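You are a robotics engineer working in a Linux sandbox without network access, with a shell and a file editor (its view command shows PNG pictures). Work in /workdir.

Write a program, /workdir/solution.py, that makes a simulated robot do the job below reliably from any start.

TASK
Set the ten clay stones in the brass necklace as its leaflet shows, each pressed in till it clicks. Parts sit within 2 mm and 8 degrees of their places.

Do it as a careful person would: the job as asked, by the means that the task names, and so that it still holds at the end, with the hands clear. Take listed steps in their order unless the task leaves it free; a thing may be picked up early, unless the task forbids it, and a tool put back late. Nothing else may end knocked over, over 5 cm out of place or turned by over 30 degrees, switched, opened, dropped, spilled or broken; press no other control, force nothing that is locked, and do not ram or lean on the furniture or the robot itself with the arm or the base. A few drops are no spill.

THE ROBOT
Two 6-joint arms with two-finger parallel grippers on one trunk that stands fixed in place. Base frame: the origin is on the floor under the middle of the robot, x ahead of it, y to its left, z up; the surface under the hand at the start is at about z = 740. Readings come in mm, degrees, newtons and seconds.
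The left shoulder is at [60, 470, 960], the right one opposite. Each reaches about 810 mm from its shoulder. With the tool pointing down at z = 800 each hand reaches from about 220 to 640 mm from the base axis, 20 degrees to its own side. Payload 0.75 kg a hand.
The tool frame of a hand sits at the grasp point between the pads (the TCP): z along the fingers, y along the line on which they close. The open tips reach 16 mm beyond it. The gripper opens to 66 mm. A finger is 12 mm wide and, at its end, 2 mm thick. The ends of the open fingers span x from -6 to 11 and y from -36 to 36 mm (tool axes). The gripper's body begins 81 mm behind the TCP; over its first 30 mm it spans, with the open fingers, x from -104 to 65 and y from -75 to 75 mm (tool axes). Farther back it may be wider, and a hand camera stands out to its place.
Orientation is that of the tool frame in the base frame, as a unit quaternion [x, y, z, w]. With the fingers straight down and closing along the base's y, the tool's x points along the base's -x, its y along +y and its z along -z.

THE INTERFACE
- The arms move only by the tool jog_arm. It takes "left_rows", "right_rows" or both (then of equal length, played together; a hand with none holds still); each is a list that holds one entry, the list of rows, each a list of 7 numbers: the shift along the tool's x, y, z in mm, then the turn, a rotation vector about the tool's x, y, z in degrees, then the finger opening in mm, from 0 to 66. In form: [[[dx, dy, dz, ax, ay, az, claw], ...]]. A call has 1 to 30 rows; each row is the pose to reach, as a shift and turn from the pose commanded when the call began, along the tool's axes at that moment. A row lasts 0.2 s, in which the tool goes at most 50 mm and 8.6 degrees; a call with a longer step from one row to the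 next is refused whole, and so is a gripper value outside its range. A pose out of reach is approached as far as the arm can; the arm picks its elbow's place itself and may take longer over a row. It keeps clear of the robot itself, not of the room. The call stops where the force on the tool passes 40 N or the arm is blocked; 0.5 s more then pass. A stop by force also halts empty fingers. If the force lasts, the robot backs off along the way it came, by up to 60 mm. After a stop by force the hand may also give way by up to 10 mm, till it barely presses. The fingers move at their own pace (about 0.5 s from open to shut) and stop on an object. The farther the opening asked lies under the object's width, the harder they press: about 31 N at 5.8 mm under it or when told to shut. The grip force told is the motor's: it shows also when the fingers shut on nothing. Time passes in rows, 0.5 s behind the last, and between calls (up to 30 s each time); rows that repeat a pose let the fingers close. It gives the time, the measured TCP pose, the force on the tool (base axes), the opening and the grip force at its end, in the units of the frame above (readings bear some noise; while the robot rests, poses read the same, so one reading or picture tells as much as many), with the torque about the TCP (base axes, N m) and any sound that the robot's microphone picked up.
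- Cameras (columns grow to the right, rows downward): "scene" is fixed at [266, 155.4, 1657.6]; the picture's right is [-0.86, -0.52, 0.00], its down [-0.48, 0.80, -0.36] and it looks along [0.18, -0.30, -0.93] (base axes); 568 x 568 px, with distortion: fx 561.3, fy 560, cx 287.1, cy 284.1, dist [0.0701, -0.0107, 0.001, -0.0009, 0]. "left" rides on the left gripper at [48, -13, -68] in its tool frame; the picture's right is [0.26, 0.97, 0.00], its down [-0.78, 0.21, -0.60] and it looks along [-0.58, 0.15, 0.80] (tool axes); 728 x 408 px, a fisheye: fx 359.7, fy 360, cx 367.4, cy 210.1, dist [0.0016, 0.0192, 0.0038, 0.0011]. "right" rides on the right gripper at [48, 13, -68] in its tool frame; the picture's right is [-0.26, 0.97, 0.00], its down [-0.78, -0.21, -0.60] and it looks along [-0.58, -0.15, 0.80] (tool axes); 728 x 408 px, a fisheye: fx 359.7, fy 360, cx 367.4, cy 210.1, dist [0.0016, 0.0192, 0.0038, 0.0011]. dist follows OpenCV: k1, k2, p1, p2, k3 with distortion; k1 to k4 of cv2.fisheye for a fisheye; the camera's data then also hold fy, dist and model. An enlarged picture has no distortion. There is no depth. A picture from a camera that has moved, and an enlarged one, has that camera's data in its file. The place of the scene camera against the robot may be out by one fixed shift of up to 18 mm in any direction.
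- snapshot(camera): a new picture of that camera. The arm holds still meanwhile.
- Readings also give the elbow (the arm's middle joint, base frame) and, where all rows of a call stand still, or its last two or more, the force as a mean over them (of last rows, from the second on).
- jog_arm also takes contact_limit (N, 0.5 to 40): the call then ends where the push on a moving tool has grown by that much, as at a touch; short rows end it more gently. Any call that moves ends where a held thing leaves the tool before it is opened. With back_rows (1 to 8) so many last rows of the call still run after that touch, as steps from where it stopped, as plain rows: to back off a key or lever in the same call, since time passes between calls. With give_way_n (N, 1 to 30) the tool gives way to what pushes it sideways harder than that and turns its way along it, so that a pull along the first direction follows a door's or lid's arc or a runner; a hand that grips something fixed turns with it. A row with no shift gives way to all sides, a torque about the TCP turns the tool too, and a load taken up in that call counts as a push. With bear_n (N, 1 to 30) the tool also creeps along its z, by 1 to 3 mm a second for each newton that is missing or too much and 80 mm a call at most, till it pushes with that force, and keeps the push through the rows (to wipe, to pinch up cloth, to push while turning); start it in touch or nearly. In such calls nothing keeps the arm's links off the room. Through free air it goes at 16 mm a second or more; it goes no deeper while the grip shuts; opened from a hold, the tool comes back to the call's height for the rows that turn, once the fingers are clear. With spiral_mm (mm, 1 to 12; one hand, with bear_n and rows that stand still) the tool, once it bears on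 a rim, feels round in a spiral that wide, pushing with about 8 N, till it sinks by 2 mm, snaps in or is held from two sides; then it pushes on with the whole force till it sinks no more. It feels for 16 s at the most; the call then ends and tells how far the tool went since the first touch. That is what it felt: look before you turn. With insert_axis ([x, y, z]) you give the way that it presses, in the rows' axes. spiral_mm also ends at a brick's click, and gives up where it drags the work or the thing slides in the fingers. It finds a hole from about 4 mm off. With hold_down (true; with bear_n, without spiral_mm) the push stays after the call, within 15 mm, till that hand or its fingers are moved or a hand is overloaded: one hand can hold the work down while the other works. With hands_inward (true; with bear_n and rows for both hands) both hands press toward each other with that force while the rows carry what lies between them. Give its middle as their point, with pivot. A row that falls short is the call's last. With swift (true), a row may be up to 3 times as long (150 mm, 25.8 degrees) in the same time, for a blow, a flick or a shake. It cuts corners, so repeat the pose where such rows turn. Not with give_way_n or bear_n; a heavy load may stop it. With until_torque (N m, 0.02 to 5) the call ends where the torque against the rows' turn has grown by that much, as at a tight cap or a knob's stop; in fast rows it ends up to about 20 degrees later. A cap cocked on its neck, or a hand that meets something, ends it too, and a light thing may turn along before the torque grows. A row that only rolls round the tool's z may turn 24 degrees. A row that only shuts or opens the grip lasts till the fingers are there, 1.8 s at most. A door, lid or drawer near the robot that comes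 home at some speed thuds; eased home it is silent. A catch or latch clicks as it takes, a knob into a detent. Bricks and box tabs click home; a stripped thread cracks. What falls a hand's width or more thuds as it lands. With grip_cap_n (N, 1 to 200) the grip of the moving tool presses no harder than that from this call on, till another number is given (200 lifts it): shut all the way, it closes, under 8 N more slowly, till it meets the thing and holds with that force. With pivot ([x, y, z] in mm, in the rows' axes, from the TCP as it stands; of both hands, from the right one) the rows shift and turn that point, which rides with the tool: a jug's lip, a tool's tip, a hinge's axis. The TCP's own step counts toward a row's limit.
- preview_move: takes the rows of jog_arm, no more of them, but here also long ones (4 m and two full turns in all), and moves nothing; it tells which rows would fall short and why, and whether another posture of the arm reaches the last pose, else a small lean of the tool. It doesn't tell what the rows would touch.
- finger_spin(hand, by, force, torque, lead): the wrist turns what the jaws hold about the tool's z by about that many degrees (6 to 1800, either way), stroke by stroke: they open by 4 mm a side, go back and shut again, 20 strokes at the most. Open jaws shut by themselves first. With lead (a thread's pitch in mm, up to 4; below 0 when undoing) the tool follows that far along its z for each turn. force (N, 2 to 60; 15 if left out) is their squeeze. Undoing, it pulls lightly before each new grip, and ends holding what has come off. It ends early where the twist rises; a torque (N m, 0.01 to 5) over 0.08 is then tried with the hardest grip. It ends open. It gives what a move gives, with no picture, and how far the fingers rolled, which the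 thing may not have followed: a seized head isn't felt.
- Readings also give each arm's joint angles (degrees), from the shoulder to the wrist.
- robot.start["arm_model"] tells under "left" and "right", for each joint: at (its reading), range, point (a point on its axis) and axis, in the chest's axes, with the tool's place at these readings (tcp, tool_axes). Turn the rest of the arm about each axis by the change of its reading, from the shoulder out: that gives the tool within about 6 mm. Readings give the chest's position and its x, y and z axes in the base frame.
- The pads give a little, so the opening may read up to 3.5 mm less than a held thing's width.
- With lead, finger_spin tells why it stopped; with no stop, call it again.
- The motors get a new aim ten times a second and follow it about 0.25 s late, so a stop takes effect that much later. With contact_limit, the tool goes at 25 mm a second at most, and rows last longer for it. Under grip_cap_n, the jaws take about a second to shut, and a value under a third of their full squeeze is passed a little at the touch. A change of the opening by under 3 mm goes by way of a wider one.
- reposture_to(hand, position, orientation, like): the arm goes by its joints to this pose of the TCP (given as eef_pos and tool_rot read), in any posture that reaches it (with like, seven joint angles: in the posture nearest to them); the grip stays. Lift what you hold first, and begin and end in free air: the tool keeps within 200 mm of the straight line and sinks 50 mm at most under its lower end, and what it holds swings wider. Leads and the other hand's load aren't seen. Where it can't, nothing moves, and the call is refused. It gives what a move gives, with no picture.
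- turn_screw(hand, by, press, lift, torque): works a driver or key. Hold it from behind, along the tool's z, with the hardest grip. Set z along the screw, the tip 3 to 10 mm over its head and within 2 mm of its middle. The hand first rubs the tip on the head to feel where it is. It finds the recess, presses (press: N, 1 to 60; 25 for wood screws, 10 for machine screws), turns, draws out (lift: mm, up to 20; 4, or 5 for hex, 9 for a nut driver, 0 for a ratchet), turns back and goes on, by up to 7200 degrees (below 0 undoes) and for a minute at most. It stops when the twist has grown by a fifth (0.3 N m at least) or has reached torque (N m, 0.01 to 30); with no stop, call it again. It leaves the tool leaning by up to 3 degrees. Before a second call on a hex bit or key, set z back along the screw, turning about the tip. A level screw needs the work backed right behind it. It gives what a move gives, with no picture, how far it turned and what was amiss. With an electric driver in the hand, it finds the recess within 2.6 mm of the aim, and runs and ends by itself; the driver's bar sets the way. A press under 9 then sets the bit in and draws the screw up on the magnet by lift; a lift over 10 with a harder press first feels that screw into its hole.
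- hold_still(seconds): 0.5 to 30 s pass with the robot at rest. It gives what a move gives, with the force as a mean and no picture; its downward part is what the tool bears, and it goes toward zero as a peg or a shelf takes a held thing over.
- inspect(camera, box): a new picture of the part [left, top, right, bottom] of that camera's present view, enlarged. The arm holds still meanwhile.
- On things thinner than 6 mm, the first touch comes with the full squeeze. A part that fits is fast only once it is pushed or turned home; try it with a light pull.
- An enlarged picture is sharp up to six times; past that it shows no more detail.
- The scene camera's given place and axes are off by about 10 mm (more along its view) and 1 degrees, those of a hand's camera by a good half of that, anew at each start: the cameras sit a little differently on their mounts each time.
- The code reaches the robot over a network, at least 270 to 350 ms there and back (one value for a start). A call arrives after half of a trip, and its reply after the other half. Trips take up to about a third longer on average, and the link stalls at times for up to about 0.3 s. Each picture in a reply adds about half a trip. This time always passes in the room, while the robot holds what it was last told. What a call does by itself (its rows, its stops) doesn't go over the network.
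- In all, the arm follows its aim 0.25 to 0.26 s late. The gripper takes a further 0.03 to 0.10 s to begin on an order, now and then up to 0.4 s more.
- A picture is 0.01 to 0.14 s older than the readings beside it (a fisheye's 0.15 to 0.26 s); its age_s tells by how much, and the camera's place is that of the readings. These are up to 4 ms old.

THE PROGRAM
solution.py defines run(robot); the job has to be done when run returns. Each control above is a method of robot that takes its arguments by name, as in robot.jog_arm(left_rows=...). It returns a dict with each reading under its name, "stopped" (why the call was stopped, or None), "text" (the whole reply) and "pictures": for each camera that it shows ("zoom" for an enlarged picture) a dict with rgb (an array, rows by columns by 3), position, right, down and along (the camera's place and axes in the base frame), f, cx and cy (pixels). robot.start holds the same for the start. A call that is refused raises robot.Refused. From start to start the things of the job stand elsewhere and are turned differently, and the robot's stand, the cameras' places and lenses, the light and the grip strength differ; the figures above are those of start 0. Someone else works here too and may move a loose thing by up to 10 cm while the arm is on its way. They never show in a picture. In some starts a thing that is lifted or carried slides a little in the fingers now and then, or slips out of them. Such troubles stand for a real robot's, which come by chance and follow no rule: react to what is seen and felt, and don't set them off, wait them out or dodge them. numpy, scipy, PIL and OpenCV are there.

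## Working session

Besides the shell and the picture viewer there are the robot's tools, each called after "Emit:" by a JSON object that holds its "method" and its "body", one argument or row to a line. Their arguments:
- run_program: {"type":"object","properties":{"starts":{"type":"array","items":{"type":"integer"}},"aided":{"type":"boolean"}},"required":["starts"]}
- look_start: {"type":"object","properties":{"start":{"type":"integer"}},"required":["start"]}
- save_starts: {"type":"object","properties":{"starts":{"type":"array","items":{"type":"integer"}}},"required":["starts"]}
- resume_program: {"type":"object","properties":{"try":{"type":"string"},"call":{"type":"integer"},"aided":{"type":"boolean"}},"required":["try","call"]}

Start 0 reads:
time_s: 0.0
left_eef_pos: [347.9, 64.7, 999.4]
left_tool_rot: [0.0, 1.0, 0.006, -0.003]
left_wrist_force: [-0.4, -0.2, 0.2]
left_wrist_torque: [0.03, 0.04, -0.02]
left_gripper_width: 66.4
left_grip_force: 0.1
left_joint angles: [54.6, 29.6, 0.0, 58.9, 0.0, 92.3, 54.6]
left_elbow: [176.7, 309.3, 1187.6]
right_eef_pos: [342.4, -240.0, 1085.0]
right_tool_rot: [0.0, 1.0, -0.003, -0.004]
right_wrist_force: [0.7, 0.3, 0.8]
right_wrist_torque: [-0.01, 0.03, -0.02]
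right_gripper_width: 66.0
right_grip_force: 0.0
right_joint angles: [39.1, 1.5, 0.0, 83.4, 0.1, 95.6, 39.0]
right_elbow: [113.7, -426.9, 1259.0]
chest position: [0.1, 0.0, 960.0]
chest axes: [[1.0, -0.0002, 0.0], [0.0002, 1.0, 0.0], [0.0, 0.0, 1.0]]
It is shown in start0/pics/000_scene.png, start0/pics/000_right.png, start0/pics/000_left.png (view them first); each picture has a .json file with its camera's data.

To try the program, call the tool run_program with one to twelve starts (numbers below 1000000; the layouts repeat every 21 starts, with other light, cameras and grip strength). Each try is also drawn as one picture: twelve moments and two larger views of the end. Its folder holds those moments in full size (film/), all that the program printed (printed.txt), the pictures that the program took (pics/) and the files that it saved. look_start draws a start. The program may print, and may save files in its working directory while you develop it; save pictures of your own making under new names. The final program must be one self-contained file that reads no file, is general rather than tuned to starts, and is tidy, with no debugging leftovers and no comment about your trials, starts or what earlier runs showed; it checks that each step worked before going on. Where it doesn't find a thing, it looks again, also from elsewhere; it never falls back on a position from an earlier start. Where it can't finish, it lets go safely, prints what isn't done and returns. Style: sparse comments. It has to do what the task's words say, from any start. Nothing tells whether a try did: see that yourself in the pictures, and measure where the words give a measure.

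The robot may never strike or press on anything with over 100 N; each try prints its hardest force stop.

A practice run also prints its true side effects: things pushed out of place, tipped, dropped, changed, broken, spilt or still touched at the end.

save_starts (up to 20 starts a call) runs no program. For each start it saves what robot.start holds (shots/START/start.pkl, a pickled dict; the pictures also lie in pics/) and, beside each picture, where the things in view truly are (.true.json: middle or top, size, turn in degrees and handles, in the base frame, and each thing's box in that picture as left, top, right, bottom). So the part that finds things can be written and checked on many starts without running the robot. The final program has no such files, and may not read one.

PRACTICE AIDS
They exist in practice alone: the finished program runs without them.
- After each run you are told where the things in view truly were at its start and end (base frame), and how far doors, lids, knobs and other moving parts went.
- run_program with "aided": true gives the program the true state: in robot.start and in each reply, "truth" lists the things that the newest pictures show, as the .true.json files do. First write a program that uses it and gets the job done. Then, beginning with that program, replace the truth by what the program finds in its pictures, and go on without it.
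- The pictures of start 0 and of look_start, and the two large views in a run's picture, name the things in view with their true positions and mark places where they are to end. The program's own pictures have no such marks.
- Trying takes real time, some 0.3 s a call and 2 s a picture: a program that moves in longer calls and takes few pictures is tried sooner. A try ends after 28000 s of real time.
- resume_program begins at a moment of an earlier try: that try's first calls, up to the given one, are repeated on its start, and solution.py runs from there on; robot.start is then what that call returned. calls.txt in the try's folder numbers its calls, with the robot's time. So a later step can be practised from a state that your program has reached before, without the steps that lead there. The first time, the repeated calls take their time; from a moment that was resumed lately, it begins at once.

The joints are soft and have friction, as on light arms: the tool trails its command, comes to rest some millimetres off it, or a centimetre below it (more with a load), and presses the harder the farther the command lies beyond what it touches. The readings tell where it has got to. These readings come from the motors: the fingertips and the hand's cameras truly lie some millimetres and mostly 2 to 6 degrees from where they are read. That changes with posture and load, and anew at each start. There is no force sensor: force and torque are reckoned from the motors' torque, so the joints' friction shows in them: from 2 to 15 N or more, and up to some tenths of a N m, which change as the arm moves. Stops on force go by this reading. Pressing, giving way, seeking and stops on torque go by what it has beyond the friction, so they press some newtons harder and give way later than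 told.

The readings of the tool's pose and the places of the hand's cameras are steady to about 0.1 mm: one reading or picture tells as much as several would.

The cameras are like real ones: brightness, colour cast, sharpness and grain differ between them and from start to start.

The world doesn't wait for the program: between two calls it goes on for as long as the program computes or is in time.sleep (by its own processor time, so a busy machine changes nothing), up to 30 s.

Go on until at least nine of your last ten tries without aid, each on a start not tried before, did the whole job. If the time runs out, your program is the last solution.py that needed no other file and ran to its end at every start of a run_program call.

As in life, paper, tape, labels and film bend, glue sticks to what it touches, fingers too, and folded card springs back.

```bash
cd /workdir; ls -laR . | head -50; cat start0/pics/*.json; nproc; free -g; python3 -c "import cv2, scipy, numpy; print(cv2.__version__, scipy.__version__, numpy.__version__)"
```

```text
.:
total 16
drwxr-xr-x  4 agent agent 4096 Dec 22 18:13 .
drwxr-xr-x 22 root  root  4096 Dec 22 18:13 ..
drwxr-xr-x  2 agent agent 4096 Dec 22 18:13 pics
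drwxr-xr-x  3 agent agent 4096 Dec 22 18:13 start0

./pics:
total 8
drwxr-xr-x 2 agent agent 4096 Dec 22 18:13 .
drwxr-xr-x 4 agent agent 4096 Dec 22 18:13 ..

./start0:
total 12
drwxr-xr-x 3 agent agent 4096 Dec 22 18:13 .
drwxr-xr-x 4 agent agent 4096 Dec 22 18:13 ..
drwxr-xr-x 2 agent agent 4096 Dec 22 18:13 pics

./start0/pics:
total 1132
drwxr-xr-x 2 agent agent   4096 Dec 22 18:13 .
drwxr-xr-x 3 agent agent   4096 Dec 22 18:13 ..
-rw-r--r-- 1 agent agent    267 Jan  1  1970 000_left.json
-rw-r--r-- 1 agent agent 367248 Jan  1  1970 000_left.png
-rw-r--r-- 1 agent agent    273 Jan  1  1970 000_right.json
-rw-r--r-- 1 agent agent 344164 Jan  1  1970 000_right.png
-rw-r--r-- 1 agent agent    275 Jan  1  1970 000_scene.json
-rw-r--r-- 1 agent agent 420795 Jan  1  1970 000_scene.png
{"position": [301.7, 51.3, 1066.7], "right": [-0.2566, 0.9664, 0.0133], "down": [0.78, 0.1989, 0.5933], "along": [0.5708, 0.1626, -0.8048], "f": 359.7, "cx": 367.4, "cy": 210.1, "fy": 360.0, "dist": [0.0016, 0.0192, 0.0038, 0.0011], "model": "fisheye", "age_s": 0.18}{"position": [295.3, -227.1, 1154.1], "right": [0.255, 0.9669, -0.0061], "down": [0.7804, -0.2021, 0.5918], "along": [0.5709, -0.1556, -0.8061], "f": 359.7, "cx": 367.4, "cy": 210.1, "fy": 360.0, "dist": [0.0016, 0.0192, 0.0038, 0.0011], "model": "fisheye", "age_s": 0.202}{"position": [266.0, 155.4, 1657.6], "right": [-0.8551, -0.5185, 0.0], "down": [-0.4846, 0.7992, -0.3557], "along": [0.1844, -0.3041, -0.9346], "f": 561.3, "cx": 287.1, "cy": 284.1, "fy": 560.0, "dist": [0.0701, -0.0107, 0.001, -0.0009, 0], "model": "radial", "age_s": 0.117}2
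               total        used        free      shared  buff/cache   available
Mem:               3           0           3           0           0           3
Swap:              0           0           0
4.12.0 1.16.1 2.3.5
```

View /workdir/start0/pics/000_scene.png

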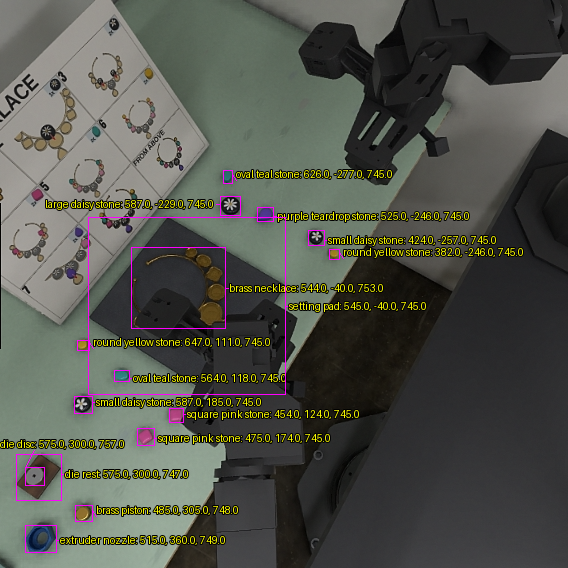

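View /workdir/start0/pics/000_left.png

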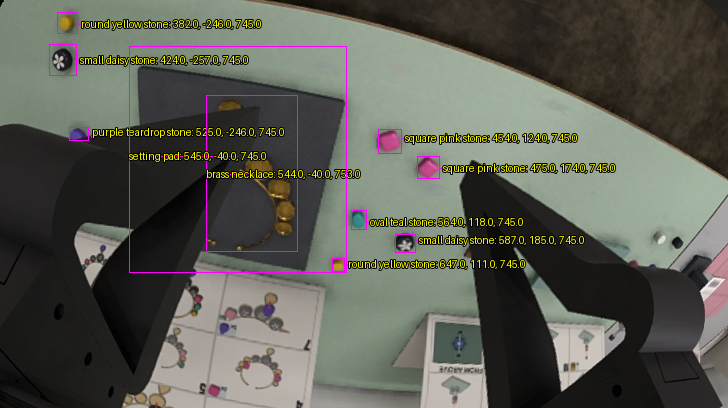

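View /workdir/start0/pics/000_right.png

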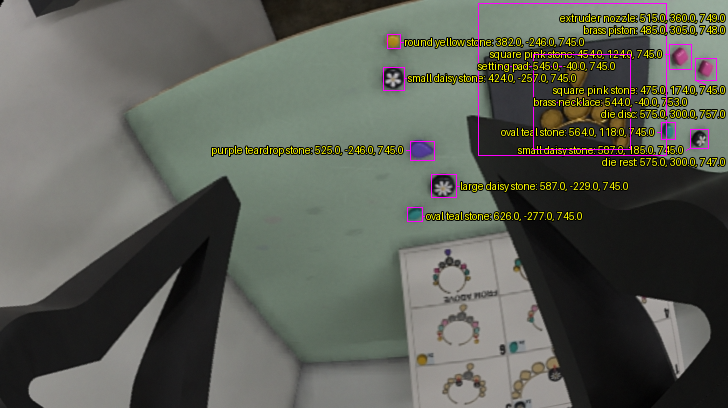

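Emit:
{"method": "save_starts", "body": {
  "starts": [0,1,2,3,4,5,6,7,8,9,10,11,12,13,14,15,16,17,18,19]
}}

```text
shots/0: start.pkl, pics/000_scene.true.json, pics/000_right.true.json, pics/000_left.true.json
shots/1: start.pkl, pics/000_scene.true.json, pics/000_right.true.json, pics/000_left.true.json
shots/2: start.pkl, pics/000_scene.true.json, pics/000_right.true.json, pics/000_left.true.json
shots/3: start.pkl, pics/000_scene.true.json, pics/000_right.true.json, pics/000_left.true.json
shots/4: start.pkl, pics/000_scene.true.json, pics/000_right.true.json, pics/000_left.true.json
shots/5: start.pkl, pics/000_scene.true.json, pics/000_right.true.json, pics/000_left.true.json
shots/6: start.pkl, pics/000_scene.true.json, pics/000_right.true.json, pics/000_left.true.json
shots/7: start.pkl, pics/000_scene.true.json, pics/000_right.true.json, pics/000_left.true.json
shots/8: start.pkl, pics/000_scene.true.json, pics/000_right.true.json, pics/000_left.true.json
shots/9: start.pkl, pics/000_scene.true.json, pics/000_right.true.json, pics/000_left.true.json
shots/10: start.pkl, pics/000_scene.true.json, pics/000_right.true.json, pics/000_left.true.json
shots/11: start.pkl, pics/000_scene.true.json, pics/000_right.true.json, pics/000_left.true.json
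shots/12: start.pkl, pics/000_scene.true.json, pics/000_right.true.json, pics/000_left.true.json
shots/13: start.pkl, pics/000_scene.true.json, pics/000_right.true.json, pics/000_left.true.json
shots/14: start.pkl, pics/000_scene.true.json, pics/000_right.true.json, pics/000_left.true.json
shots/15: start.pkl, pics/000_scene.true.json, pics/000_right.true.json, pics/000_left.true.json
shots/16: start.pkl, pics/000_scene.true.json, pics/000_right.true.json, pics/000_left.true.json
shots/17: start.pkl, pics/000_scene.true.json, pics/000_right.true.json, pics/000_left.true.json
shots/18: start.pkl, pics/000_scene.true.json, pics/000_right.true.json, pics/000_left.true.json
shots/19: start.pkl, pics/000_scene.true.json, pics/000_right.true.json, pics/000_left.true.json
```

Emit:
{"method": "look_start", "body": {
  "start": 1
}}

```text
time_s: 0.0
left_eef_pos: [353.5, 10.7, 974.3]
left_tool_rot: [0.001, 1.0, 0.007, -0.004]
left_wrist_force: [0.2, -1.3, -0.3]
left_wrist_torque: [0.07, 0.03, 0.0]
left_gripper_width: 66.0
left_grip_force: 0.0
left_joint angles: [57.4, 43.9, 0.0, 38.7, 0.0, 98.4, 57.2]
left_elbow: [196.4, 257.1, 1135.1]
right_eef_pos: [322.6, -362.7, 1078.5]
right_tool_rot: [-0.001, 1.0, -0.001, -0.002]
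right_wrist_force: [-0.2, 0.3, 0.3]
right_wrist_torque: [0.0, 0.06, -0.03]
right_gripper_width: 66.0
right_grip_force: 0.0
right_joint angles: [22.2, -14.0, 0.0, 101.6, 0.0, 92.7, 22.1]
right_elbow: [46.3, -475.6, 1266.4]
chest position: [0.1, 0.0, 960.1]
chest axes: [[1.0, 0.0, 0.0], [0.0, 1.0, 0.0], [0.0, 0.0, 1.0]]
pictures: runs/002_start1/pics/000_scene.png, runs/002_start1/pics/000_right.png, runs/002_start1/pics/000_left.png
```

```bash
cd /workdir; ls shots/0 shots/0/pics; cat shots/0/pics/000_scene.true.json; echo; python3 -c "
import pickle
s=pickle.load(open('shots/0/start.pkl','rb'))
for k,v in s.items():
    if k=='pictures':
        for c,p in v.items(): print(c,{a:(b if a!='rgb' else b.shape) for a,b in p.items()})
    else: print(k,':',v)
"; pip list 2>/dev/null
```

```text
shots/0:
pics
start.pkl

shots/0/pics:
000_left.json
000_left.png
000_left.true.json
000_right.json
000_right.png
000_right.true.json
000_scene.json
000_scene.png
000_scene.true.json
{"time_s": 0.0, "things": [{"name": "large daisy stone", "centre": [587.0, -229.0, 745.0], "size": [34.0, 34.0, 11.0], "yaw": 96.0, "tilt": 0, "foot_top_z": [740.0, 751.0], "box": [220, 196, 240, 215]}, {"name": "small daisy stone", "centre": [587.0, 185.0, 745.0], "size": [25.0, 25.0, 11.0], "yaw": -99.0, "tilt": 0, "foot_top_z": [740.0, 751.0], "box": [74, 396, 92, 413]}, {"name": "small daisy stone", "centre": [424.0, -257.0, 745.0], "size": [25.0, 25.0, 11.0], "yaw": -103.0, "tilt": 0, "foot_top_z": [740.0, 751.0], "box": [308, 230, 324, 245]}, {"name": "square pink stone", "centre": [475.0, 174.0, 745.0], "size": [19.0, 19.0, 11.0], "yaw": -114.0, "tilt": 0, "foot_top_z": [740.0, 751.0], "box": [137, 428, 154, 445]}, {"name": "square pink stone", "centre": [454.0, 124.0, 745.0], "size": [19.0, 19.0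, 11.0], "yaw": -145.0, "tilt": 0, "foot_top_z": [740.0, 751.0], "box": [169, 408, 183, 422]}, {"name": "oval teal stone", "centre": [564.0, 118.0, 745.0], "size": [16.0, 23.0, 11.0], "yaw": -68.0, "tilt": 0, "foot_top_z": [740.0, 751.0], "box": [114, 370, 129, 381]}, {"name": "oval teal stone", "centre": [626.0, -277.0, 745.0], "size": [16.0, 23.0, 11.0], "yaw": 24.0, "tilt": 0, "foot_top_z": [740.0, 751.0], "box": [223, 170, 232, 183]}, {"name": "round yellow stone", "centre": [647.0, 111.0, 745.0], "size": [15.0, 15.0, 11.0], "yaw": 113.0, "tilt": 0, "foot_top_z": [740.0, 751.0], "box": [77, 340, 89, 350]}, {"name": "round yellow stone", "centre": [382.0, -246.0, 745.0], "size": [15.0, 15.0, 11.0], "yaw": -62.0, "tilt": 0, "foot_top_z": [740.0, 751.0], "box": [329, 249, 339, 259]}, {"name": "purple teardrop stone", "centre": [525.0, -246.0, 745.0], "size": [23.0, 30.0, 11.0], "yaw": -21.0, "tilt": 0, "foot_top_z": [740.0, 751.0], "box": [257, 207, 273, 221]}, {"name": "brass necklace", "centre": [544.0, -40.0, 753.0], "size": [166.0, 204.0, 5.0], "yaw": -90.0, "tilt": 0, "foot_top_z": [750.0, 755.0], "box": [131, 247, 225, 328]}, {"name": "setting pad", "centre": [545.0, -40.0, 745.0], "size": [220.0, 245.0, 10.0], "yaw": -90.0, "tilt": 0, "foot_top_z": [740.0, 750.0], "box": [88, 217, 285, 394]}, {"name": "brass piston", "centre": [485.0, 305.0, 748.0], "size": [19.0, 19.0, 16.0], "yaw": -90.0, "tilt": 0, "foot_top_z": [740.0, 756.0], "box": [75, 505, 92, 521]}, {"name": "die disc", "centre": [575.0, 300.0, 757.0], "size": [25.0, 25.0, 4.0], "yaw": -90.0, "tilt": 0, "foot_top_z": [755.0, 759.0], "box": [25, 467, 44, 485]}, {"name": "die rest", "centre": [575.0, 300.0, 747.0], "size": [50.0, 40.0, 15.0], "yaw": -90.0, "tilt": 0, "foot_top_z": [740.0, 755.0], "box": [16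, 454, 61, 500]}, {"name": "extruder nozzle", "centre": [515.0, 360.0, 749.0], "size": [37.0, 32.0, 18.0], "yaw": -90.0, "tilt": 0, "foot_top_z": [740.0, 758.0], "box": [25, 525, 56, 552]}]}
stopped : None
text : time_s: 0.0
left_eef_pos: [347.9, 64.7, 999.4]
left_tool_rot: [0.0, 1.0, 0.006, -0.003]
left_wrist_force: [-0.4, -0.2, 0.2]
left_wrist_torque: [0.03, 0.04, -0.02]
left_gripper_width: 66.4
left_grip_force: 0.1
left_joint angles: [54.6, 29.6, 0.0, 58.9, 0.0, 92.3, 54.6]
left_elbow: [176.7, 309.3, 1187.6]
right_eef_pos: [342.4, -240.0, 1085.0]
right_tool_rot: [0.0, 1.0, -0.003, -0.004]
right_wrist_force: [0.7, 0.3, 0.8]
right_wrist_torque: [-0.01, 0.03, -0.02]
right_gripper_width: 66.0
right_grip_force: 0.0
right_joint angles: [39.1, 1.5, 0.0, 83.4, 0.1, 95.6, 39.0]
right_elbow: [113.7, -426.9, 1259.0]
chest position: [0.1, 0.0, 960.0]
chest axes: [[1.0, -0.0002, 0.0], [0.0002, 1.0, 0.0], [0.0, 0.0, 1.0]]
time_s : 0.0
left_eef_pos : [347.9, 64.7, 999.4]
left_tool_rot : [0.0, 1.0, 0.006, -0.003]
left_wrist_force : [-0.4, -0.2, 0.2]
left_wrist_torque : [0.03, 0.04, -0.02]
left_gripper_width : 66.4
left_grip_force : 0.1
left_joint angles : [54.6, 29.6, 0.0, 58.9, 0.0, 92.3, 54.6]
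left_elbow : [176.7, 309.3, 1187.6]
right_eef_pos : [342.4, -240.0, 1085.0]
right_tool_rot : [0.0, 1.0, -0.003, -0.004]
right_wrist_force : [0.7, 0.3, 0.8]
right_wrist_torque : [-0.01, 0.03, -0.02]
right_gripper_width : 66.0
right_grip_force : 0.0
right_joint angles : [39.1, 1.5, 0.0, 83.4, 0.1, 95.6, 39.0]
right_elbow : [113.7, -426.9, 1259.0]
chest position : [0.1, 0.0, 960.0]
chest axes : [[1.0, -0.0002, 0.0], [0.0002, 1.0, 0.0], [0.0, 0.0, 1.0]]
scene {'position': array([ 266. ,  155.4, 1657.6]), 'right': array([-0.8551, -0.5185,  0.    ]), 'down': array([-0.4846,  0.7992, -0.3557]), 'along': array([ 0.1844, -0.3041, -0.9346]), 'f': 561.3, 'cx': 287.1, 'cy': 284.1, 'fy': 560.0, 'dist': array([ 0.0701, -0.0107,  0.001 , -0.0009,  0.    ]), 'model': 'radial', 'age_s': 0.117, 'rgb': (568, 568, 3)}
right {'position': array([ 295.3, -227.1, 1154.1]), 'right': array([ 0.255 ,  0.9669, -0.0061]), 'down': array([ 0.7804, -0.2021,  0.5918]), 'along': array([ 0.5709, -0.1556, -0.8061]), 'f': 359.7, 'cx': 367.4, 'cy': 210.1, 'fy': 360.0, 'dist': array([0.0016, 0.0192, 0.0038, 0.0011]), 'model': 'fisheye', 'age_s': 0.202, 'rgb': (408, 728, 3)}
left {'position': array([ 301.7,   51.3, 1066.7]), 'right': array([-0.2566,  0.9664,  0.0133]), 'down': array([0.78  , 0.1989, 0.5933]), 'along': array([ 0.5708,  0.1626, -0.8048]), 'f': 359.7, 'cx': 367.4, 'cy': 210.1, 'fy': 360.0, 'dist': array([0.0016, 0.0192, 0.0038, 0.0011]), 'model': 'fisheye', 'age_s': 0.18, 'rgb': (408, 728, 3)}
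arm_model : {'left': {'at': [54.62, 29.61, 0.0, 58.89, 0.01, 92.3, 54.6], 'range': [[-175.0, 175.0], [-104.0, 70.0], [0.0, 0.0], [2.0, 178.0], [-175.0, 175.0], [-105.0, 126.0], [-175.0, 175.0]], 'point': [[60.0, 470.0, -48.0], [60.0, 470.0, 0.0], [60.0, 470.0, 0.0], [175.8, 306.9, 231.4], [291.6, 143.9, 236.6], [349.4, 62.4, 239.2], [348.6, 63.6, 134.5]], 'axis': [[0.0, 0.0, -1.0], [0.8154, 0.579, 0.0], [0.0, 0.0, 0.0], [0.8154, 0.579, 0.0], [-0.5788, 0.8151, -0.0261], [0.8154, 0.579, -0.0002], [0.0083, -0.0114, 0.9999]], 'slides': [False, False, False, False, False, False, False], 'tcp': [347.8, 64.7, 39.5], 'tool_axes': [[-1.0, -0.0005, 0.0075], [-0.0004, 0.9999, 0.0114], [-0.0075, 0.0114, -0.9999]]}, 'right': {'at': [39.12, 1.51, 0.0, 83.44, 0.11, 95.61, 39.04], 'range': [[-175.0, 175.0], [-104.0, 70.0], [0.0, 0.0], [2.0, 178.0], [-175.0, 175.0], [-105.0, 126.0], [-175.0, 175.0]], 'point': [[60.0, -470.0, -48.1], [60.0, -470.0, 0.0], [60.0, -470.0, 0.0], [112.3, -427.4, 298.3], [266.9, -301.7, 315.9], [344.1, -238.9, 324.7], [343.2, -239.4, 220.0]], 'axis': [[0.0, 0.0, 1.0], [-0.631, 0.7758, 0.0], [0.0, 0.0, 0.0], [-0.631, 0.7758, 0.0], [0.7728, 0.6286, 0.088], [-0.6311, 0.7757, 0.002], [-0.0089, -0.0047, -1.0]], 'slides': [False, False, False, False, False, False, False], 'tcp': [342.4, -239.8, 125.0], 'tool_axes': [[-1.0, -0.0008, 0.0081], [-0.0008, 1.0, -0.0047], [-0.0081, -0.0047, -1.0]]}}
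```

```bash
cd /workdir; mkdir -p v; python3 -c "
from PIL import Image
for g in range(2):
    W=Image.new('RGB',(568*3,568*3))
    for i in range(9):
        W.paste(Image.open(f'shots/{g*9+i}/pics/000_scene.png'),((i%3)*568,(i//3)*568))
    W.save(f'v/sc{g}.png')
"
```

```text
(no output)
```

View /workdir/v/sc0.png

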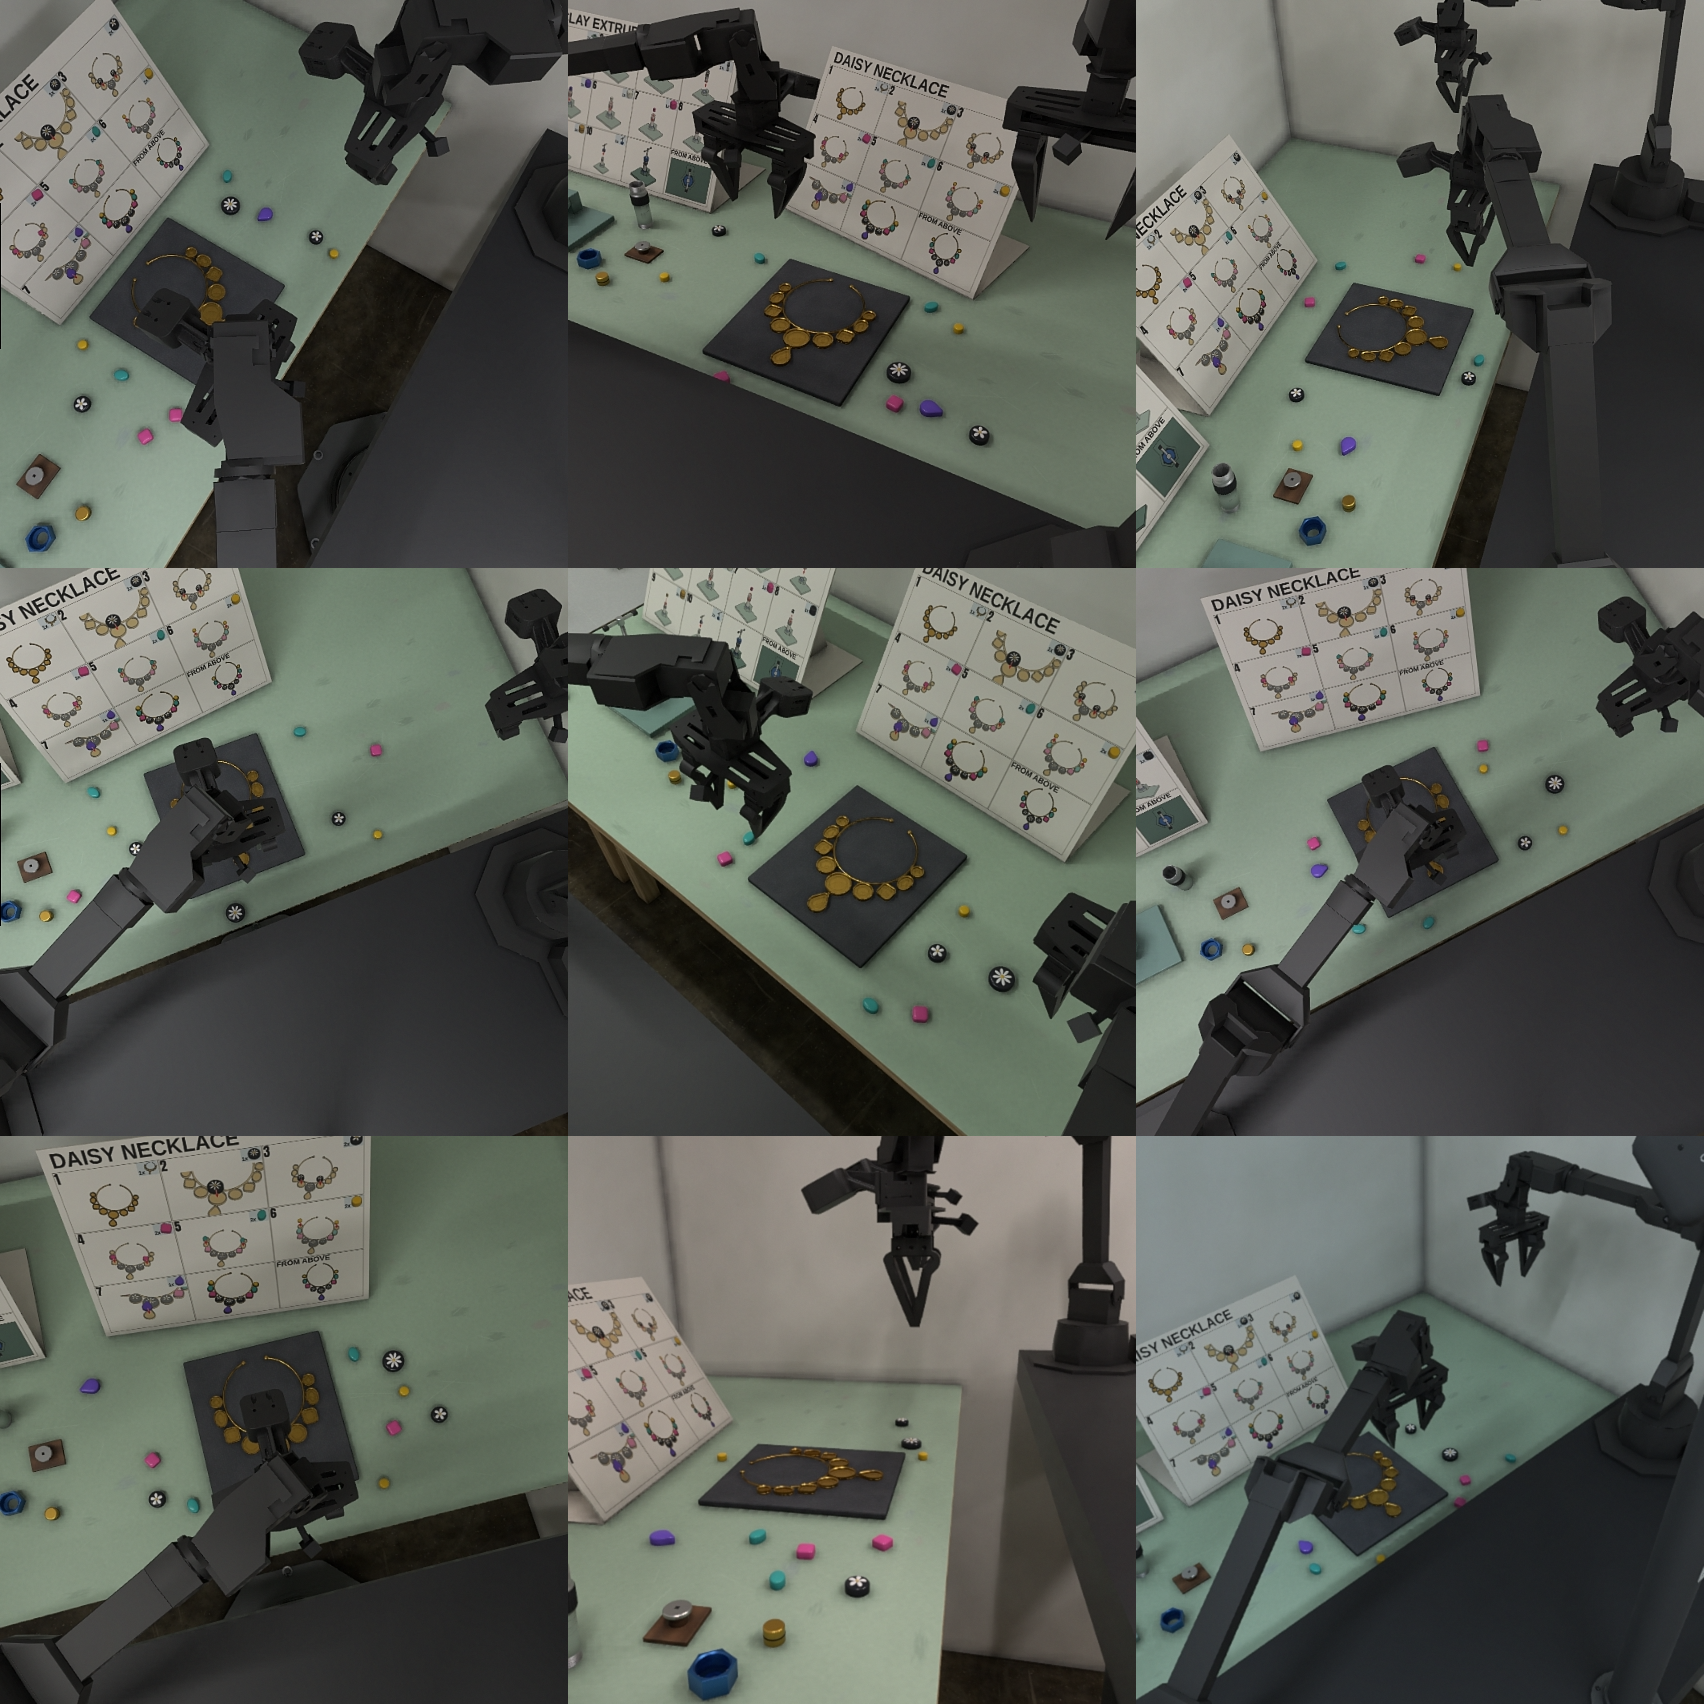

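View /workdir/v/sc1.png

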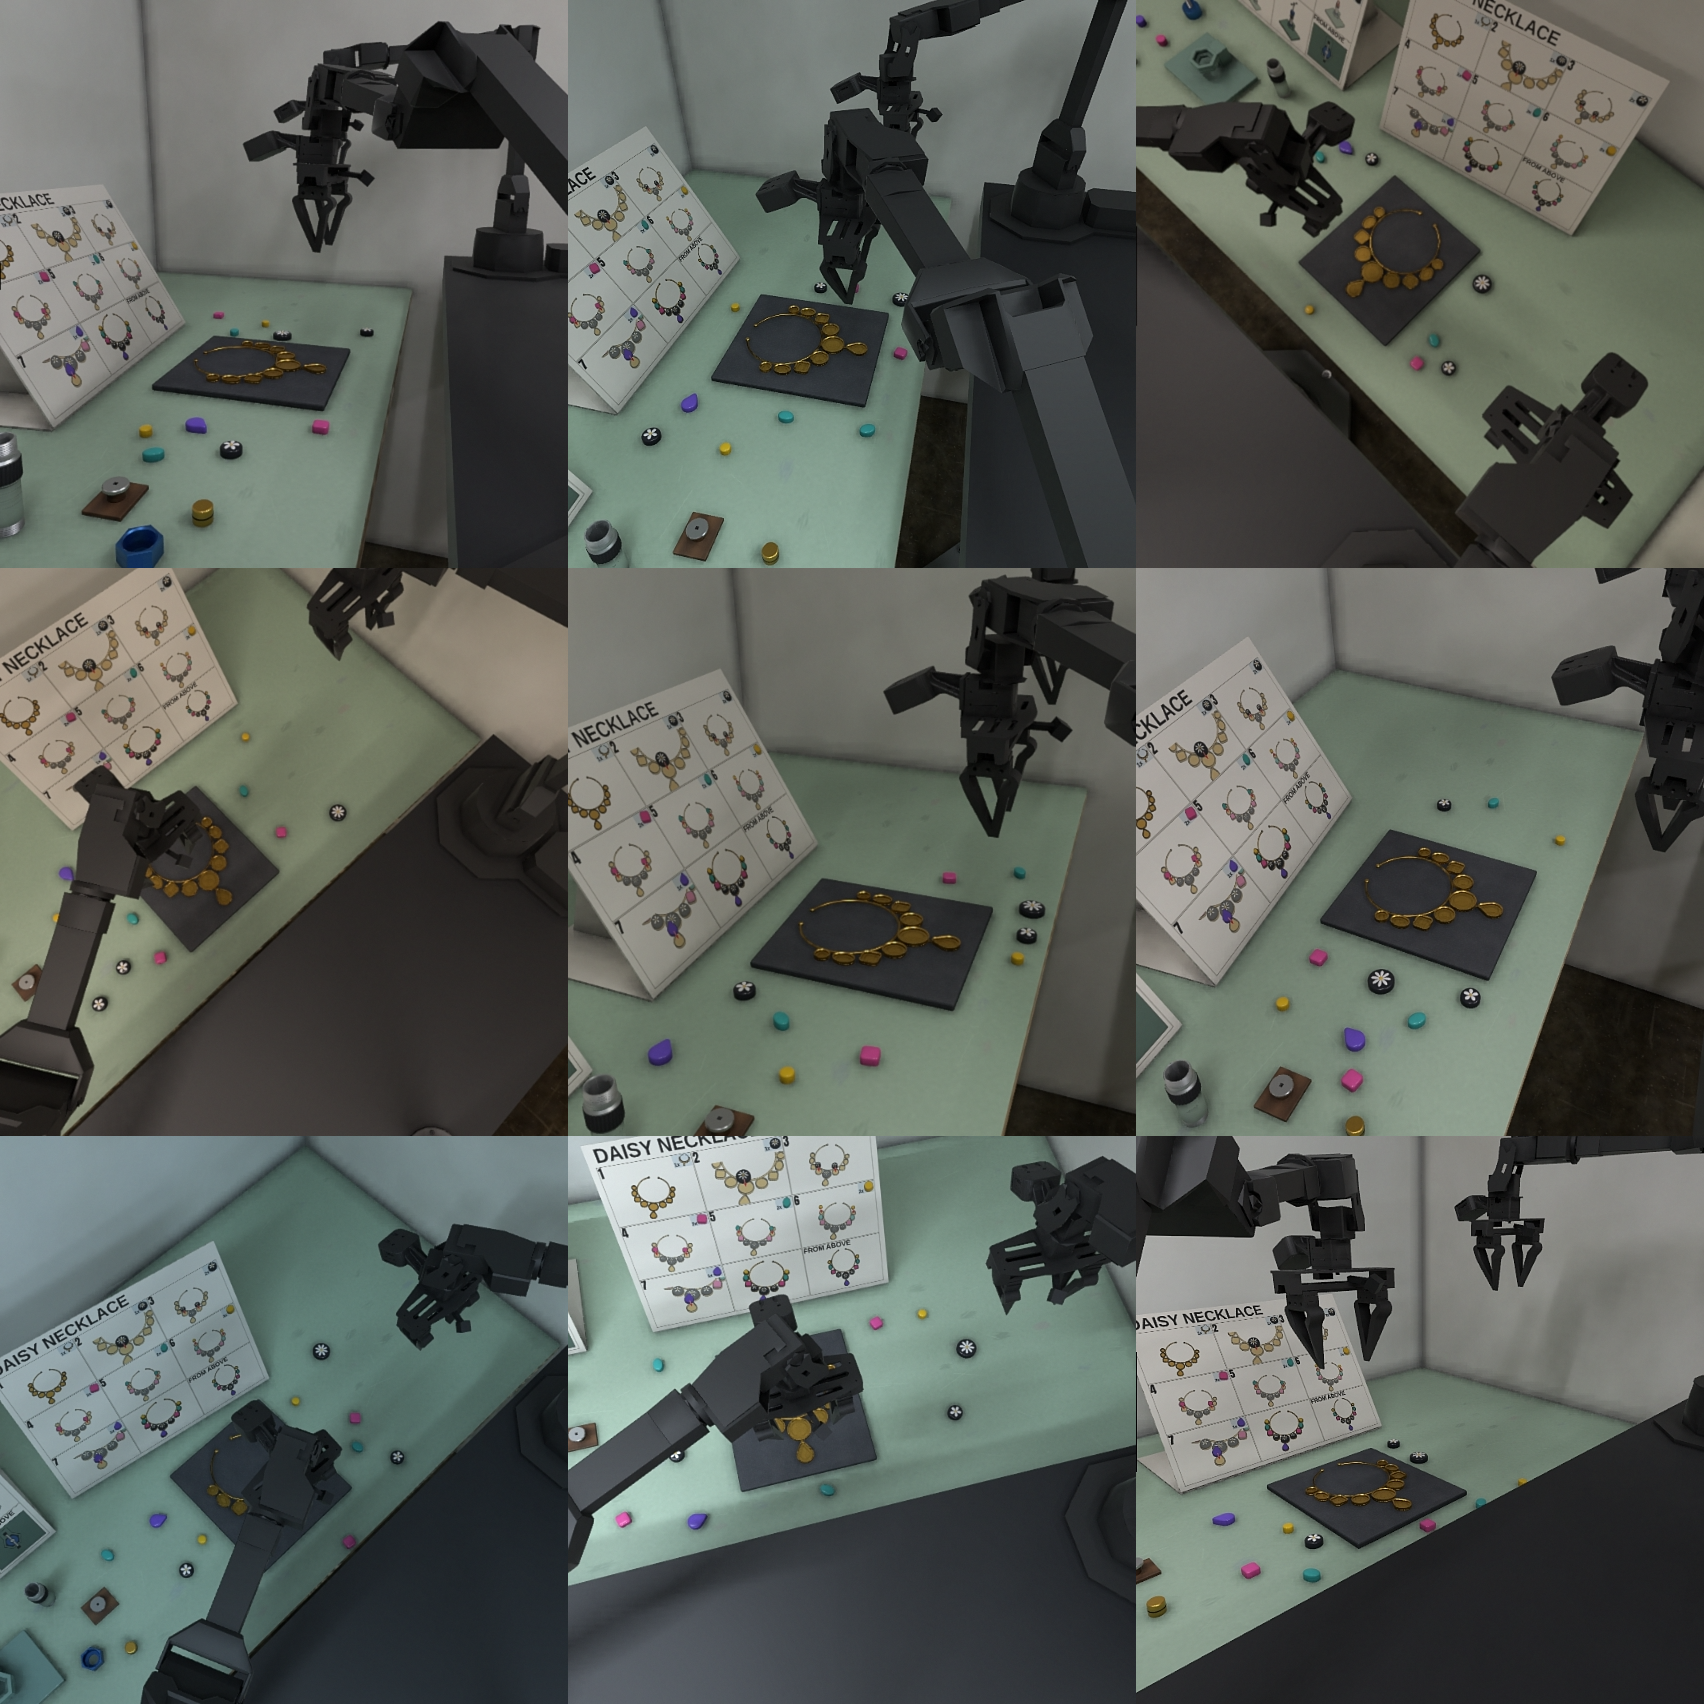

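```bash
cd /workdir; python3 -c "
import json,pickle,numpy as np
for i in range(20):
    T={}
    for c in ['scene','left','right']:
        for t in json.load(open(f'shots/{i}/pics/000_{c}.true.json'))['things']:
            T[(t['name'],tuple(t['centre']))]=t
    s=pickle.load(open(f'shots/{i}/start.pkl','rb'))
    print('---',i,s['left_eef_pos'],s['right_eef_pos'],s['chest position'],np.round(s['pictures']['scene']['position']),s['pictures']['scene']['f'],s['pictures']['left']['f'],s['pictures']['right']['f'])
    print('  '+'; '.join(f\"{k[0].replace(' stone','')} {int(k[1][0])},{int(k[1][1])},{int(k[1][2])} y{int(t['yaw'])}\" for k,t in sorted(T.items())))
"

```

```text
--- 0 [347.9, 64.7, 999.4] [342.4, -240.0, 1085.0] [0.1, 0.0, 960.0] [ 266.  155. 1658.] 561.3 359.7 359.7
  brass necklace 544,-40,753 y-90; brass piston 485,305,748 y-90; die disc 575,300,757 y-90; die rest 575,300,747 y-90; extruder nozzle 515,360,749 y-90; large daisy 587,-229,745 y96; oval teal 564,118,745 y-68; oval teal 626,-277,745 y24; purple teardrop 525,-246,745 y-21; round yellow 382,-246,745 y-62; round yellow 647,111,745 y113; setting pad 545,-40,745 y-90; small daisy 424,-257,745 y-103; small daisy 587,185,745 y-99; square pink 454,124,745 y-145; square pink 475,174,745 y-114
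--- 1 [353.5, 10.7, 974.3] [322.6, -362.7, 1078.5] [0.1, 0.0, 960.1] [-209. -392. 1395.] 643.5 359.7 359.7
  brass necklace 394,-40,753 y-90; brass piston 335,305,748 y-90; die disc 425,300,757 y-90; die rest 425,300,747 y-90; large daisy 362,-195,745 y20; necklace leaflet 702,-56,873 y-103; oval teal 498,117,745 y-30; oval teal 512,-187,745 y52; purple teardrop 321,-258,745 y-179; round yellow 385,225,745 y-81; round yellow 484,-240,745 y-11; setting pad 395,-40,745 y-90; small daisy 309,-326,745 y62; small daisy 535,226,745 y-152; square pink 243,15,745 y-124; square pink 308,-212,745 y-99
--- 2 [288.7, 24.6, 1038.1] [431.8, -381.1, 1053.7] [0.1, 0.1, 960.1] [  98.  827. 1645.] 712.3 359.7 359.7
  brass necklace 444,-40,753 y-90; brass piston 385,305,748 y-90; die disc 475,300,757 y-90; die rest 475,300,747 y-90; large daisy 292,-241,745 y2; oval teal 281,-28,745 y166; oval teal 613,-194,745 y-43; purple teardrop 427,212,745 y-3; round yellow 388,-264,745 y-32; round yellow 500,235,745 y-138; setting pad 445,-40,745 y-90; small daisy 287,18,745 y41; small daisy 547,143,745 y-67; square pink 468,-267,745 y-178; square pink 625,-73,745 y-65
--- 3 [288.1, -30.9, 981.4] [303.3, -464.7, 1011.4] [-0.0, 0.1, 960.1] [ 151.  -47. 1737.] 564.1 359.7 359.7
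  brass necklace 394,-40,753 y-90; brass piston 335,305,748 y-90; die disc 425,300,757 y-90; die rest 425,300,747 y-90; large daisy 221,3,745 y-37; necklace leaflet 671,7,873 y-83; oval teal 491,-225,745 y-21; oval teal 516,163,745 y122; purple teardrop 304,222,745 y154; round yellow 260,-284,745 y-5; round yellow 438,156,745 y23; setting pad 395,-40,745 y-90; small daisy 312,-230,745 y-42; small daisy 391,126,745 y-84; square pink 351,253,745 y128; square pink 407,-343,745 y-101
--- 4 [353.2, 21.2, 953.5] [336.7, -431.9, 1045.9] [0.0, 0.0, 959.9] [  52. -431. 1569.] 679.9 359.7 359.7
  brass necklace 494,-40,753 y-90; brass piston 435,305,748 y-90; die disc 525,300,757 y-90; die rest 525,300,747 y-90; extruder nozzle 465,360,749 y-90; large daisy 483,-299,745 y-4; oval teal 341,-194,745 y179; oval teal 428,123,745 y104; purple teardrop 614,170,745 y-54; round yellow 488,227,745 y-136; round yellow 535,-202,745 y-65; setting pad 495,-40,745 y-90; small daisy 457,-213,745 y-56; small daisy 536,183,745 y90; square pink 373,-249,745 y128; square pink 377,122,745 y161
--- 5 [285.9, -46.0, 954.1] [304.2, -406.7, 1068.4] [0.1, -0.1, 960.0] [  25.   37. 2036.] 751.4 359.7 359.7
  brass necklace 394,-90,753 y-90; brass piston 335,255,748 y-90; die disc 425,250,757 y-90; die rest 425,250,747 y-90; extruder nozzle 365,310,749 y-90; large daisy 350,-357,745 y95; oval teal 233,-38,745 y24; oval teal 279,73,745 y155; purple teardrop 405,88,745 y173; round yellow 268,-326,745 y172; round yellow 436,-258,745 y-74; setting pad 395,-90,745 y-90; small daisy 279,-255,745 y-62; small daisy 352,66,745 y-18; square pink 455,76,745 y-86; square pink 477,-279,745 y159
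--- 6 [287.7, -31.2, 954.1] [312.2, -431.1, 991.4] [-0.1, 0.0, 960.0] [ 224.  -40. 1735.] 666.3 359.7 359.7
  brass necklace 444,-40,753 y-90; brass piston 385,305,748 y-90; die disc 475,300,757 y-90; die rest 475,300,747 y-90; large daisy 490,-251,745 y61; necklace leaflet 715,-41,873 y-95; oval teal 345,102,745 y104; oval teal 516,-193,745 y-83; purple teardrop 565,218,745 y11; round yellow 308,-184,745 y-33; round yellow 439,-253,745 y-51; setting pad 445,-40,745 y-90; small daisy 368,152,745 y51; small daisy 390,-295,745 y171; square pink 387,-222,745 y105; square pink 428,147,745 y121
--- 7 [345.6, 77.1, 997.8] [366.7, -200.6, 1042.0] [0.1, 0.0, 960.1] [ 278.  733. 1065.] 583.7 359.7 359.7
  brass necklace 494,-40,753 y-90; brass piston 435,305,748 y-90; die disc 525,300,757 y-90; die rest 525,300,747 y-90; extruder nozzle 465,360,749 y-90; large daisy 369,-204,745 y102; oval teal 459,223,745 y-167; oval teal 510,142,745 y-22; purple teardrop 615,162,745 y81; round yellow 345,-148,745 y180; round yellow 654,-92,745 y-51; setting pad 495,-40,745 y-90; small daisy 379,220,745 y35; small daisy 398,-318,745 y-120; square pink 368,131,745 y60; square pink 447,164,745 y95
--- 8 [284.9, -52.0, 953.5] [406.2, -433.7, 1058.7] [0.1, -0.1, 960.1] [-364.  504. 1670.] 672.3 359.7 359.7
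  brass necklace 394,-40,753 y-90; brass piston 335,305,748 y-90; die disc 425,300,757 y-90; die rest 425,300,747 y-90; large daisy 352,-229,745 y-42; necklace leaflet 693,29,873 y-84; oval teal 262,-312,745 y-75; oval teal 299,139,745 y-78; purple teardrop 351,124,745 y-82; round yellow 239,44,745 y116; setting pad 395,-40,745 y-90; small daisy 442,133,745 y-22; small daisy 466,-222,745 y99; square pink 243,-150,745 y-161; square pink 279,-200,745 y-112
--- 9 [353.0, -18.1, 953.1] [404.7, -391.5, 1032.5] [0.1, -0.1, 960.2] [ 206.  699. 1061.] 542.8 359.7 359.7
  brass necklace 444,-40,753 y-90; brass piston 385,305,748 y-90; die disc 475,300,757 y-90; die rest 475,300,747 y-90; large daisy 453,-193,745 y-169; necklace leaflet 732,0,873 y-85; oval teal 478,225,745 y-63; oval teal 543,-188,745 y12; purple teardrop 460,154,745 y65; round yellow 503,-253,745 y-165; round yellow 512,182,745 y-15; setting pad 445,-40,745 y-90; small daisy 309,-255,745 y50; small daisy 401,194,745 y42; square pink 317,117,745 y91; square pink 612,-282,745 y-176
--- 10 [353.7, -9.6, 953.7] [334.9, -302.3, 993.0] [-0.1, -0.1, 960.0] [ 245.  566. 1364.] 534.1 359.7 359.7
  brass necklace 444,-90,753 y-90; brass piston 385,255,748 y-90; die disc 475,250,757 y-90; die rest 475,250,747 y-90; extruder nozzle 415,310,749 y-90; large daisy 307,-249,745 y-66; oval teal 311,61,745 y-59; oval teal 431,64,745 y-90; purple teardrop 576,69,745 y177; round yellow 493,134,745 y15; round yellow 600,-155,745 y112; setting pad 445,-90,745 y-90; small daisy 465,-249,745 y-43; small daisy 601,135,745 y-129; square pink 288,-104,745 y-106; square pink 403,-263,745 y-87
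--- 11 [353.2, -18.8, 953.3] [322.9, -461.7, 1020.4] [0.1, 0.0, 960.0] [ 210. -374. 1663.] 552.2 359.7 359.7
  brass necklace 444,-90,753 y-90; brass piston 385,255,748 y-90; extruder barrel 545,305,783 y-90; extruder nozzle 415,310,749 y-90; large daisy 522,-243,745 y162; necklace leaflet 755,-73,873 y-78; oval teal 388,-253,745 y153; oval teal 496,148,745 y155; purple teardrop 544,126,745 y179; round yellow 278,-60,745 y107; round yellow 400,217,745 y-158; setting pad 445,-90,745 y-90; small daisy 371,-303,745 y-72; small daisy 561,75,745 y88; square pink 340,-259,745 y-178; square pink 406,62,745 y97
--- 12 [353.4, -5.6, 954.3] [384.3, -394.7, 1083.5] [0.0, 0.1, 959.9] [  86.   42. 1678.] 504.6 359.7 359.7
  brass necklace 394,-40,753 y-90; brass piston 335,305,748 y-90; die disc 425,300,757 y-90; die rest 425,300,747 y-90; large daisy 283,-315,745 y58; necklace leaflet 699,-128,873 y-91; oval teal 393,106,745 y-85; oval teal 444,-212,745 y-110; purple teardrop 541,141,745 y96; round yellow 486,201,745 y-117; round yellow 531,-295,745 y172; setting pad 395,-40,745 y-90; small daisy 314,237,745 y130; small daisy 335,171,745 y177; square pink 303,114,745 y-117; square pink 329,-206,745 y52
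--- 13 [353.9, 7.3, 954.1] [341.7, -321.2, 1002.9] [0.0, 0.1, 959.9] [ 248.  714. 1248.] 751.4 359.7 359.7
  brass necklace 494,-40,753 y-90; brass piston 435,305,748 y-90; die disc 525,300,757 y-90; die rest 525,300,747 y-90; extruder nozzle 465,360,749 y-90; large daisy 325,-168,745 y-138; oval teal 357,-265,745 y-152; oval teal 539,150,745 y-132; purple teardrop 630,231,745 y-172; round yellow 324,-47,745 y61; round yellow 499,220,745 y125; setting pad 495,-40,745 y-90; small daisy 322,-101,745 y98; small daisy 599,116,745 y-7; square pink 433,168,745 y-80; square pink 448,-216,745 y105
--- 14 [283.7, 59.9, 1044.3] [308.7, -173.6, 1066.5] [0.1, 0.0, 960.1] [ 282.  582. 1382.] 643.5 359.7 359.7
  brass necklace 544,-40,753 y-90; brass piston 485,305,748 y-90; large daisy 545,127,745 y-27; oval teal 481,161,745 y143; oval teal 539,-291,745 y-17; purple teardrop 538,213,745 y-116; round yellow 410,-238,745 y-48; round yellow 638,205,745 y40; setting pad 545,-40,745 y-90; small daisy 434,105,745 y-92; small daisy 614,-251,745 y12; square pink 514,259,745 y78; square pink 636,125,745 y-2
--- 15 [288.9, -19.0, 954.3] [315.9, -343.4, 1021.4] [-0.0, -0.0, 960.0] [  35.  210. 2033.] 749.0 359.7 359.7
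  brass necklace 394,-40,753 y-90; brass piston 335,305,748 y-90; die disc 425,300,757 y-90; die rest 425,300,747 y-90; large daisy 507,-306,745 y-62; necklace leaflet 664,-4,873 y-100; oval teal 321,-213,745 y-79; oval teal 482,238,745 y103; purple teardrop 470,136,745 y161; round yellow 389,104,745 y-7; round yellow 465,-196,745 y19; setting pad 395,-40,745 y-90; small daisy 256,-250,745 y-8; small daisy 368,159,745 y93; square pink 208,-75,745 y170; square pink 364,-252,745 y-44
--- 16 [286.0, -43.4, 952.9] [367.4, -375.9, 986.4] [0.1, -0.0, 960.1] [  -2.  -23. 1680.] 617.5 359.7 359.7
  brass necklace 394,-40,753 y-90; brass piston 335,305,748 y-90; die disc 425,300,757 y-90; die rest 425,300,747 y-90; large daisy 429,-350,745 y-111; necklace leaflet 685,-46,873 y-90; oval teal 243,-61,745 y143; oval teal 523,164,745 y-90; purple teardrop 245,141,745 y-162; round yellow 408,140,745 y-132; round yellow 512,-296,745 y51; setting pad 395,-40,745 y-90; small daisy 320,-295,745 y-64; small daisy 359,158,745 y-112; square pink 274,249,745 y109; square pink 514,-213,745 y18
--- 17 [350.5, 47.6, 1004.5] [418.5, -348.6, 1057.2] [-0.1, 0.0, 960.0] [-214.  447. 1173.] 555.1 359.7 359.7
  brass necklace 444,-40,753 y-90; brass piston 385,305,748 y-90; die disc 475,300,757 y-90; die rest 475,300,747 y-90; extruder nozzle 415,360,749 y-90; large daisy 477,-188,745 y-156; oval teal 285,-139,745 y-150; oval teal 314,149,745 y116; purple teardrop 518,165,745 y-30; round yellow 283,-243,745 y-80; round yellow 431,112,745 y29; setting pad 445,-40,745 y-90; small daisy 376,104,745 y65; small daisy 558,-198,745 y-65; square pink 297,-35,745 y-92; square pink 377,197,745 y89
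--- 18 [353.9, 0.3, 953.8] [416.5, -366.4, 1076.9] [-0.0, 0.0, 960.0] [ 341.  524. 1355.] 502.5 359.7 359.7
  brass necklace 444,-90,753 y-90; brass piston 385,255,748 y-90; die disc 475,250,757 y-90; die rest 475,250,747 y-90; extruder nozzle 415,310,749 y-90; large daisy 405,89,745 y134; oval teal 337,86,745 y-76; oval teal 473,-234,745 y54; purple teardrop 290,1,745 y16; round yellow 416,-277,745 y78; round yellow 565,87,745 y55; setting pad 445,-90,745 y-90; small daisy 281,66,745 y9; small daisy 285,-163,745 y-104; square pink 399,-383,745 y15; square pink 494,60,745 y170
--- 19 [353.5, -4.3, 954.2] [303.8, -337.9, 1073.9] [-0.0, -0.0, 959.9] [-124. -402. 1496.] 629.4 359.7 359.7
  brass necklace 394,-40,753 y-90; brass piston 335,305,748 y-90; die disc 425,300,757 y-90; die rest 425,300,747 y-90; large daisy 410,-344,745 y24; necklace leaflet 707,-81,873 y-102; oval teal 226,-33,745 y-175; oval teal 322,-232,745 y131; purple teardrop 377,171,745 y-49; round yellow 271,159,745 y131; round yellow 491,-222,745 y-65; setting pad 395,-40,745 y-90; small daisy 298,261,745 y-120; small daisy 469,-325,745 y-80; square pink 229,-148,745 y119; square pink 454,118,745 y177
```

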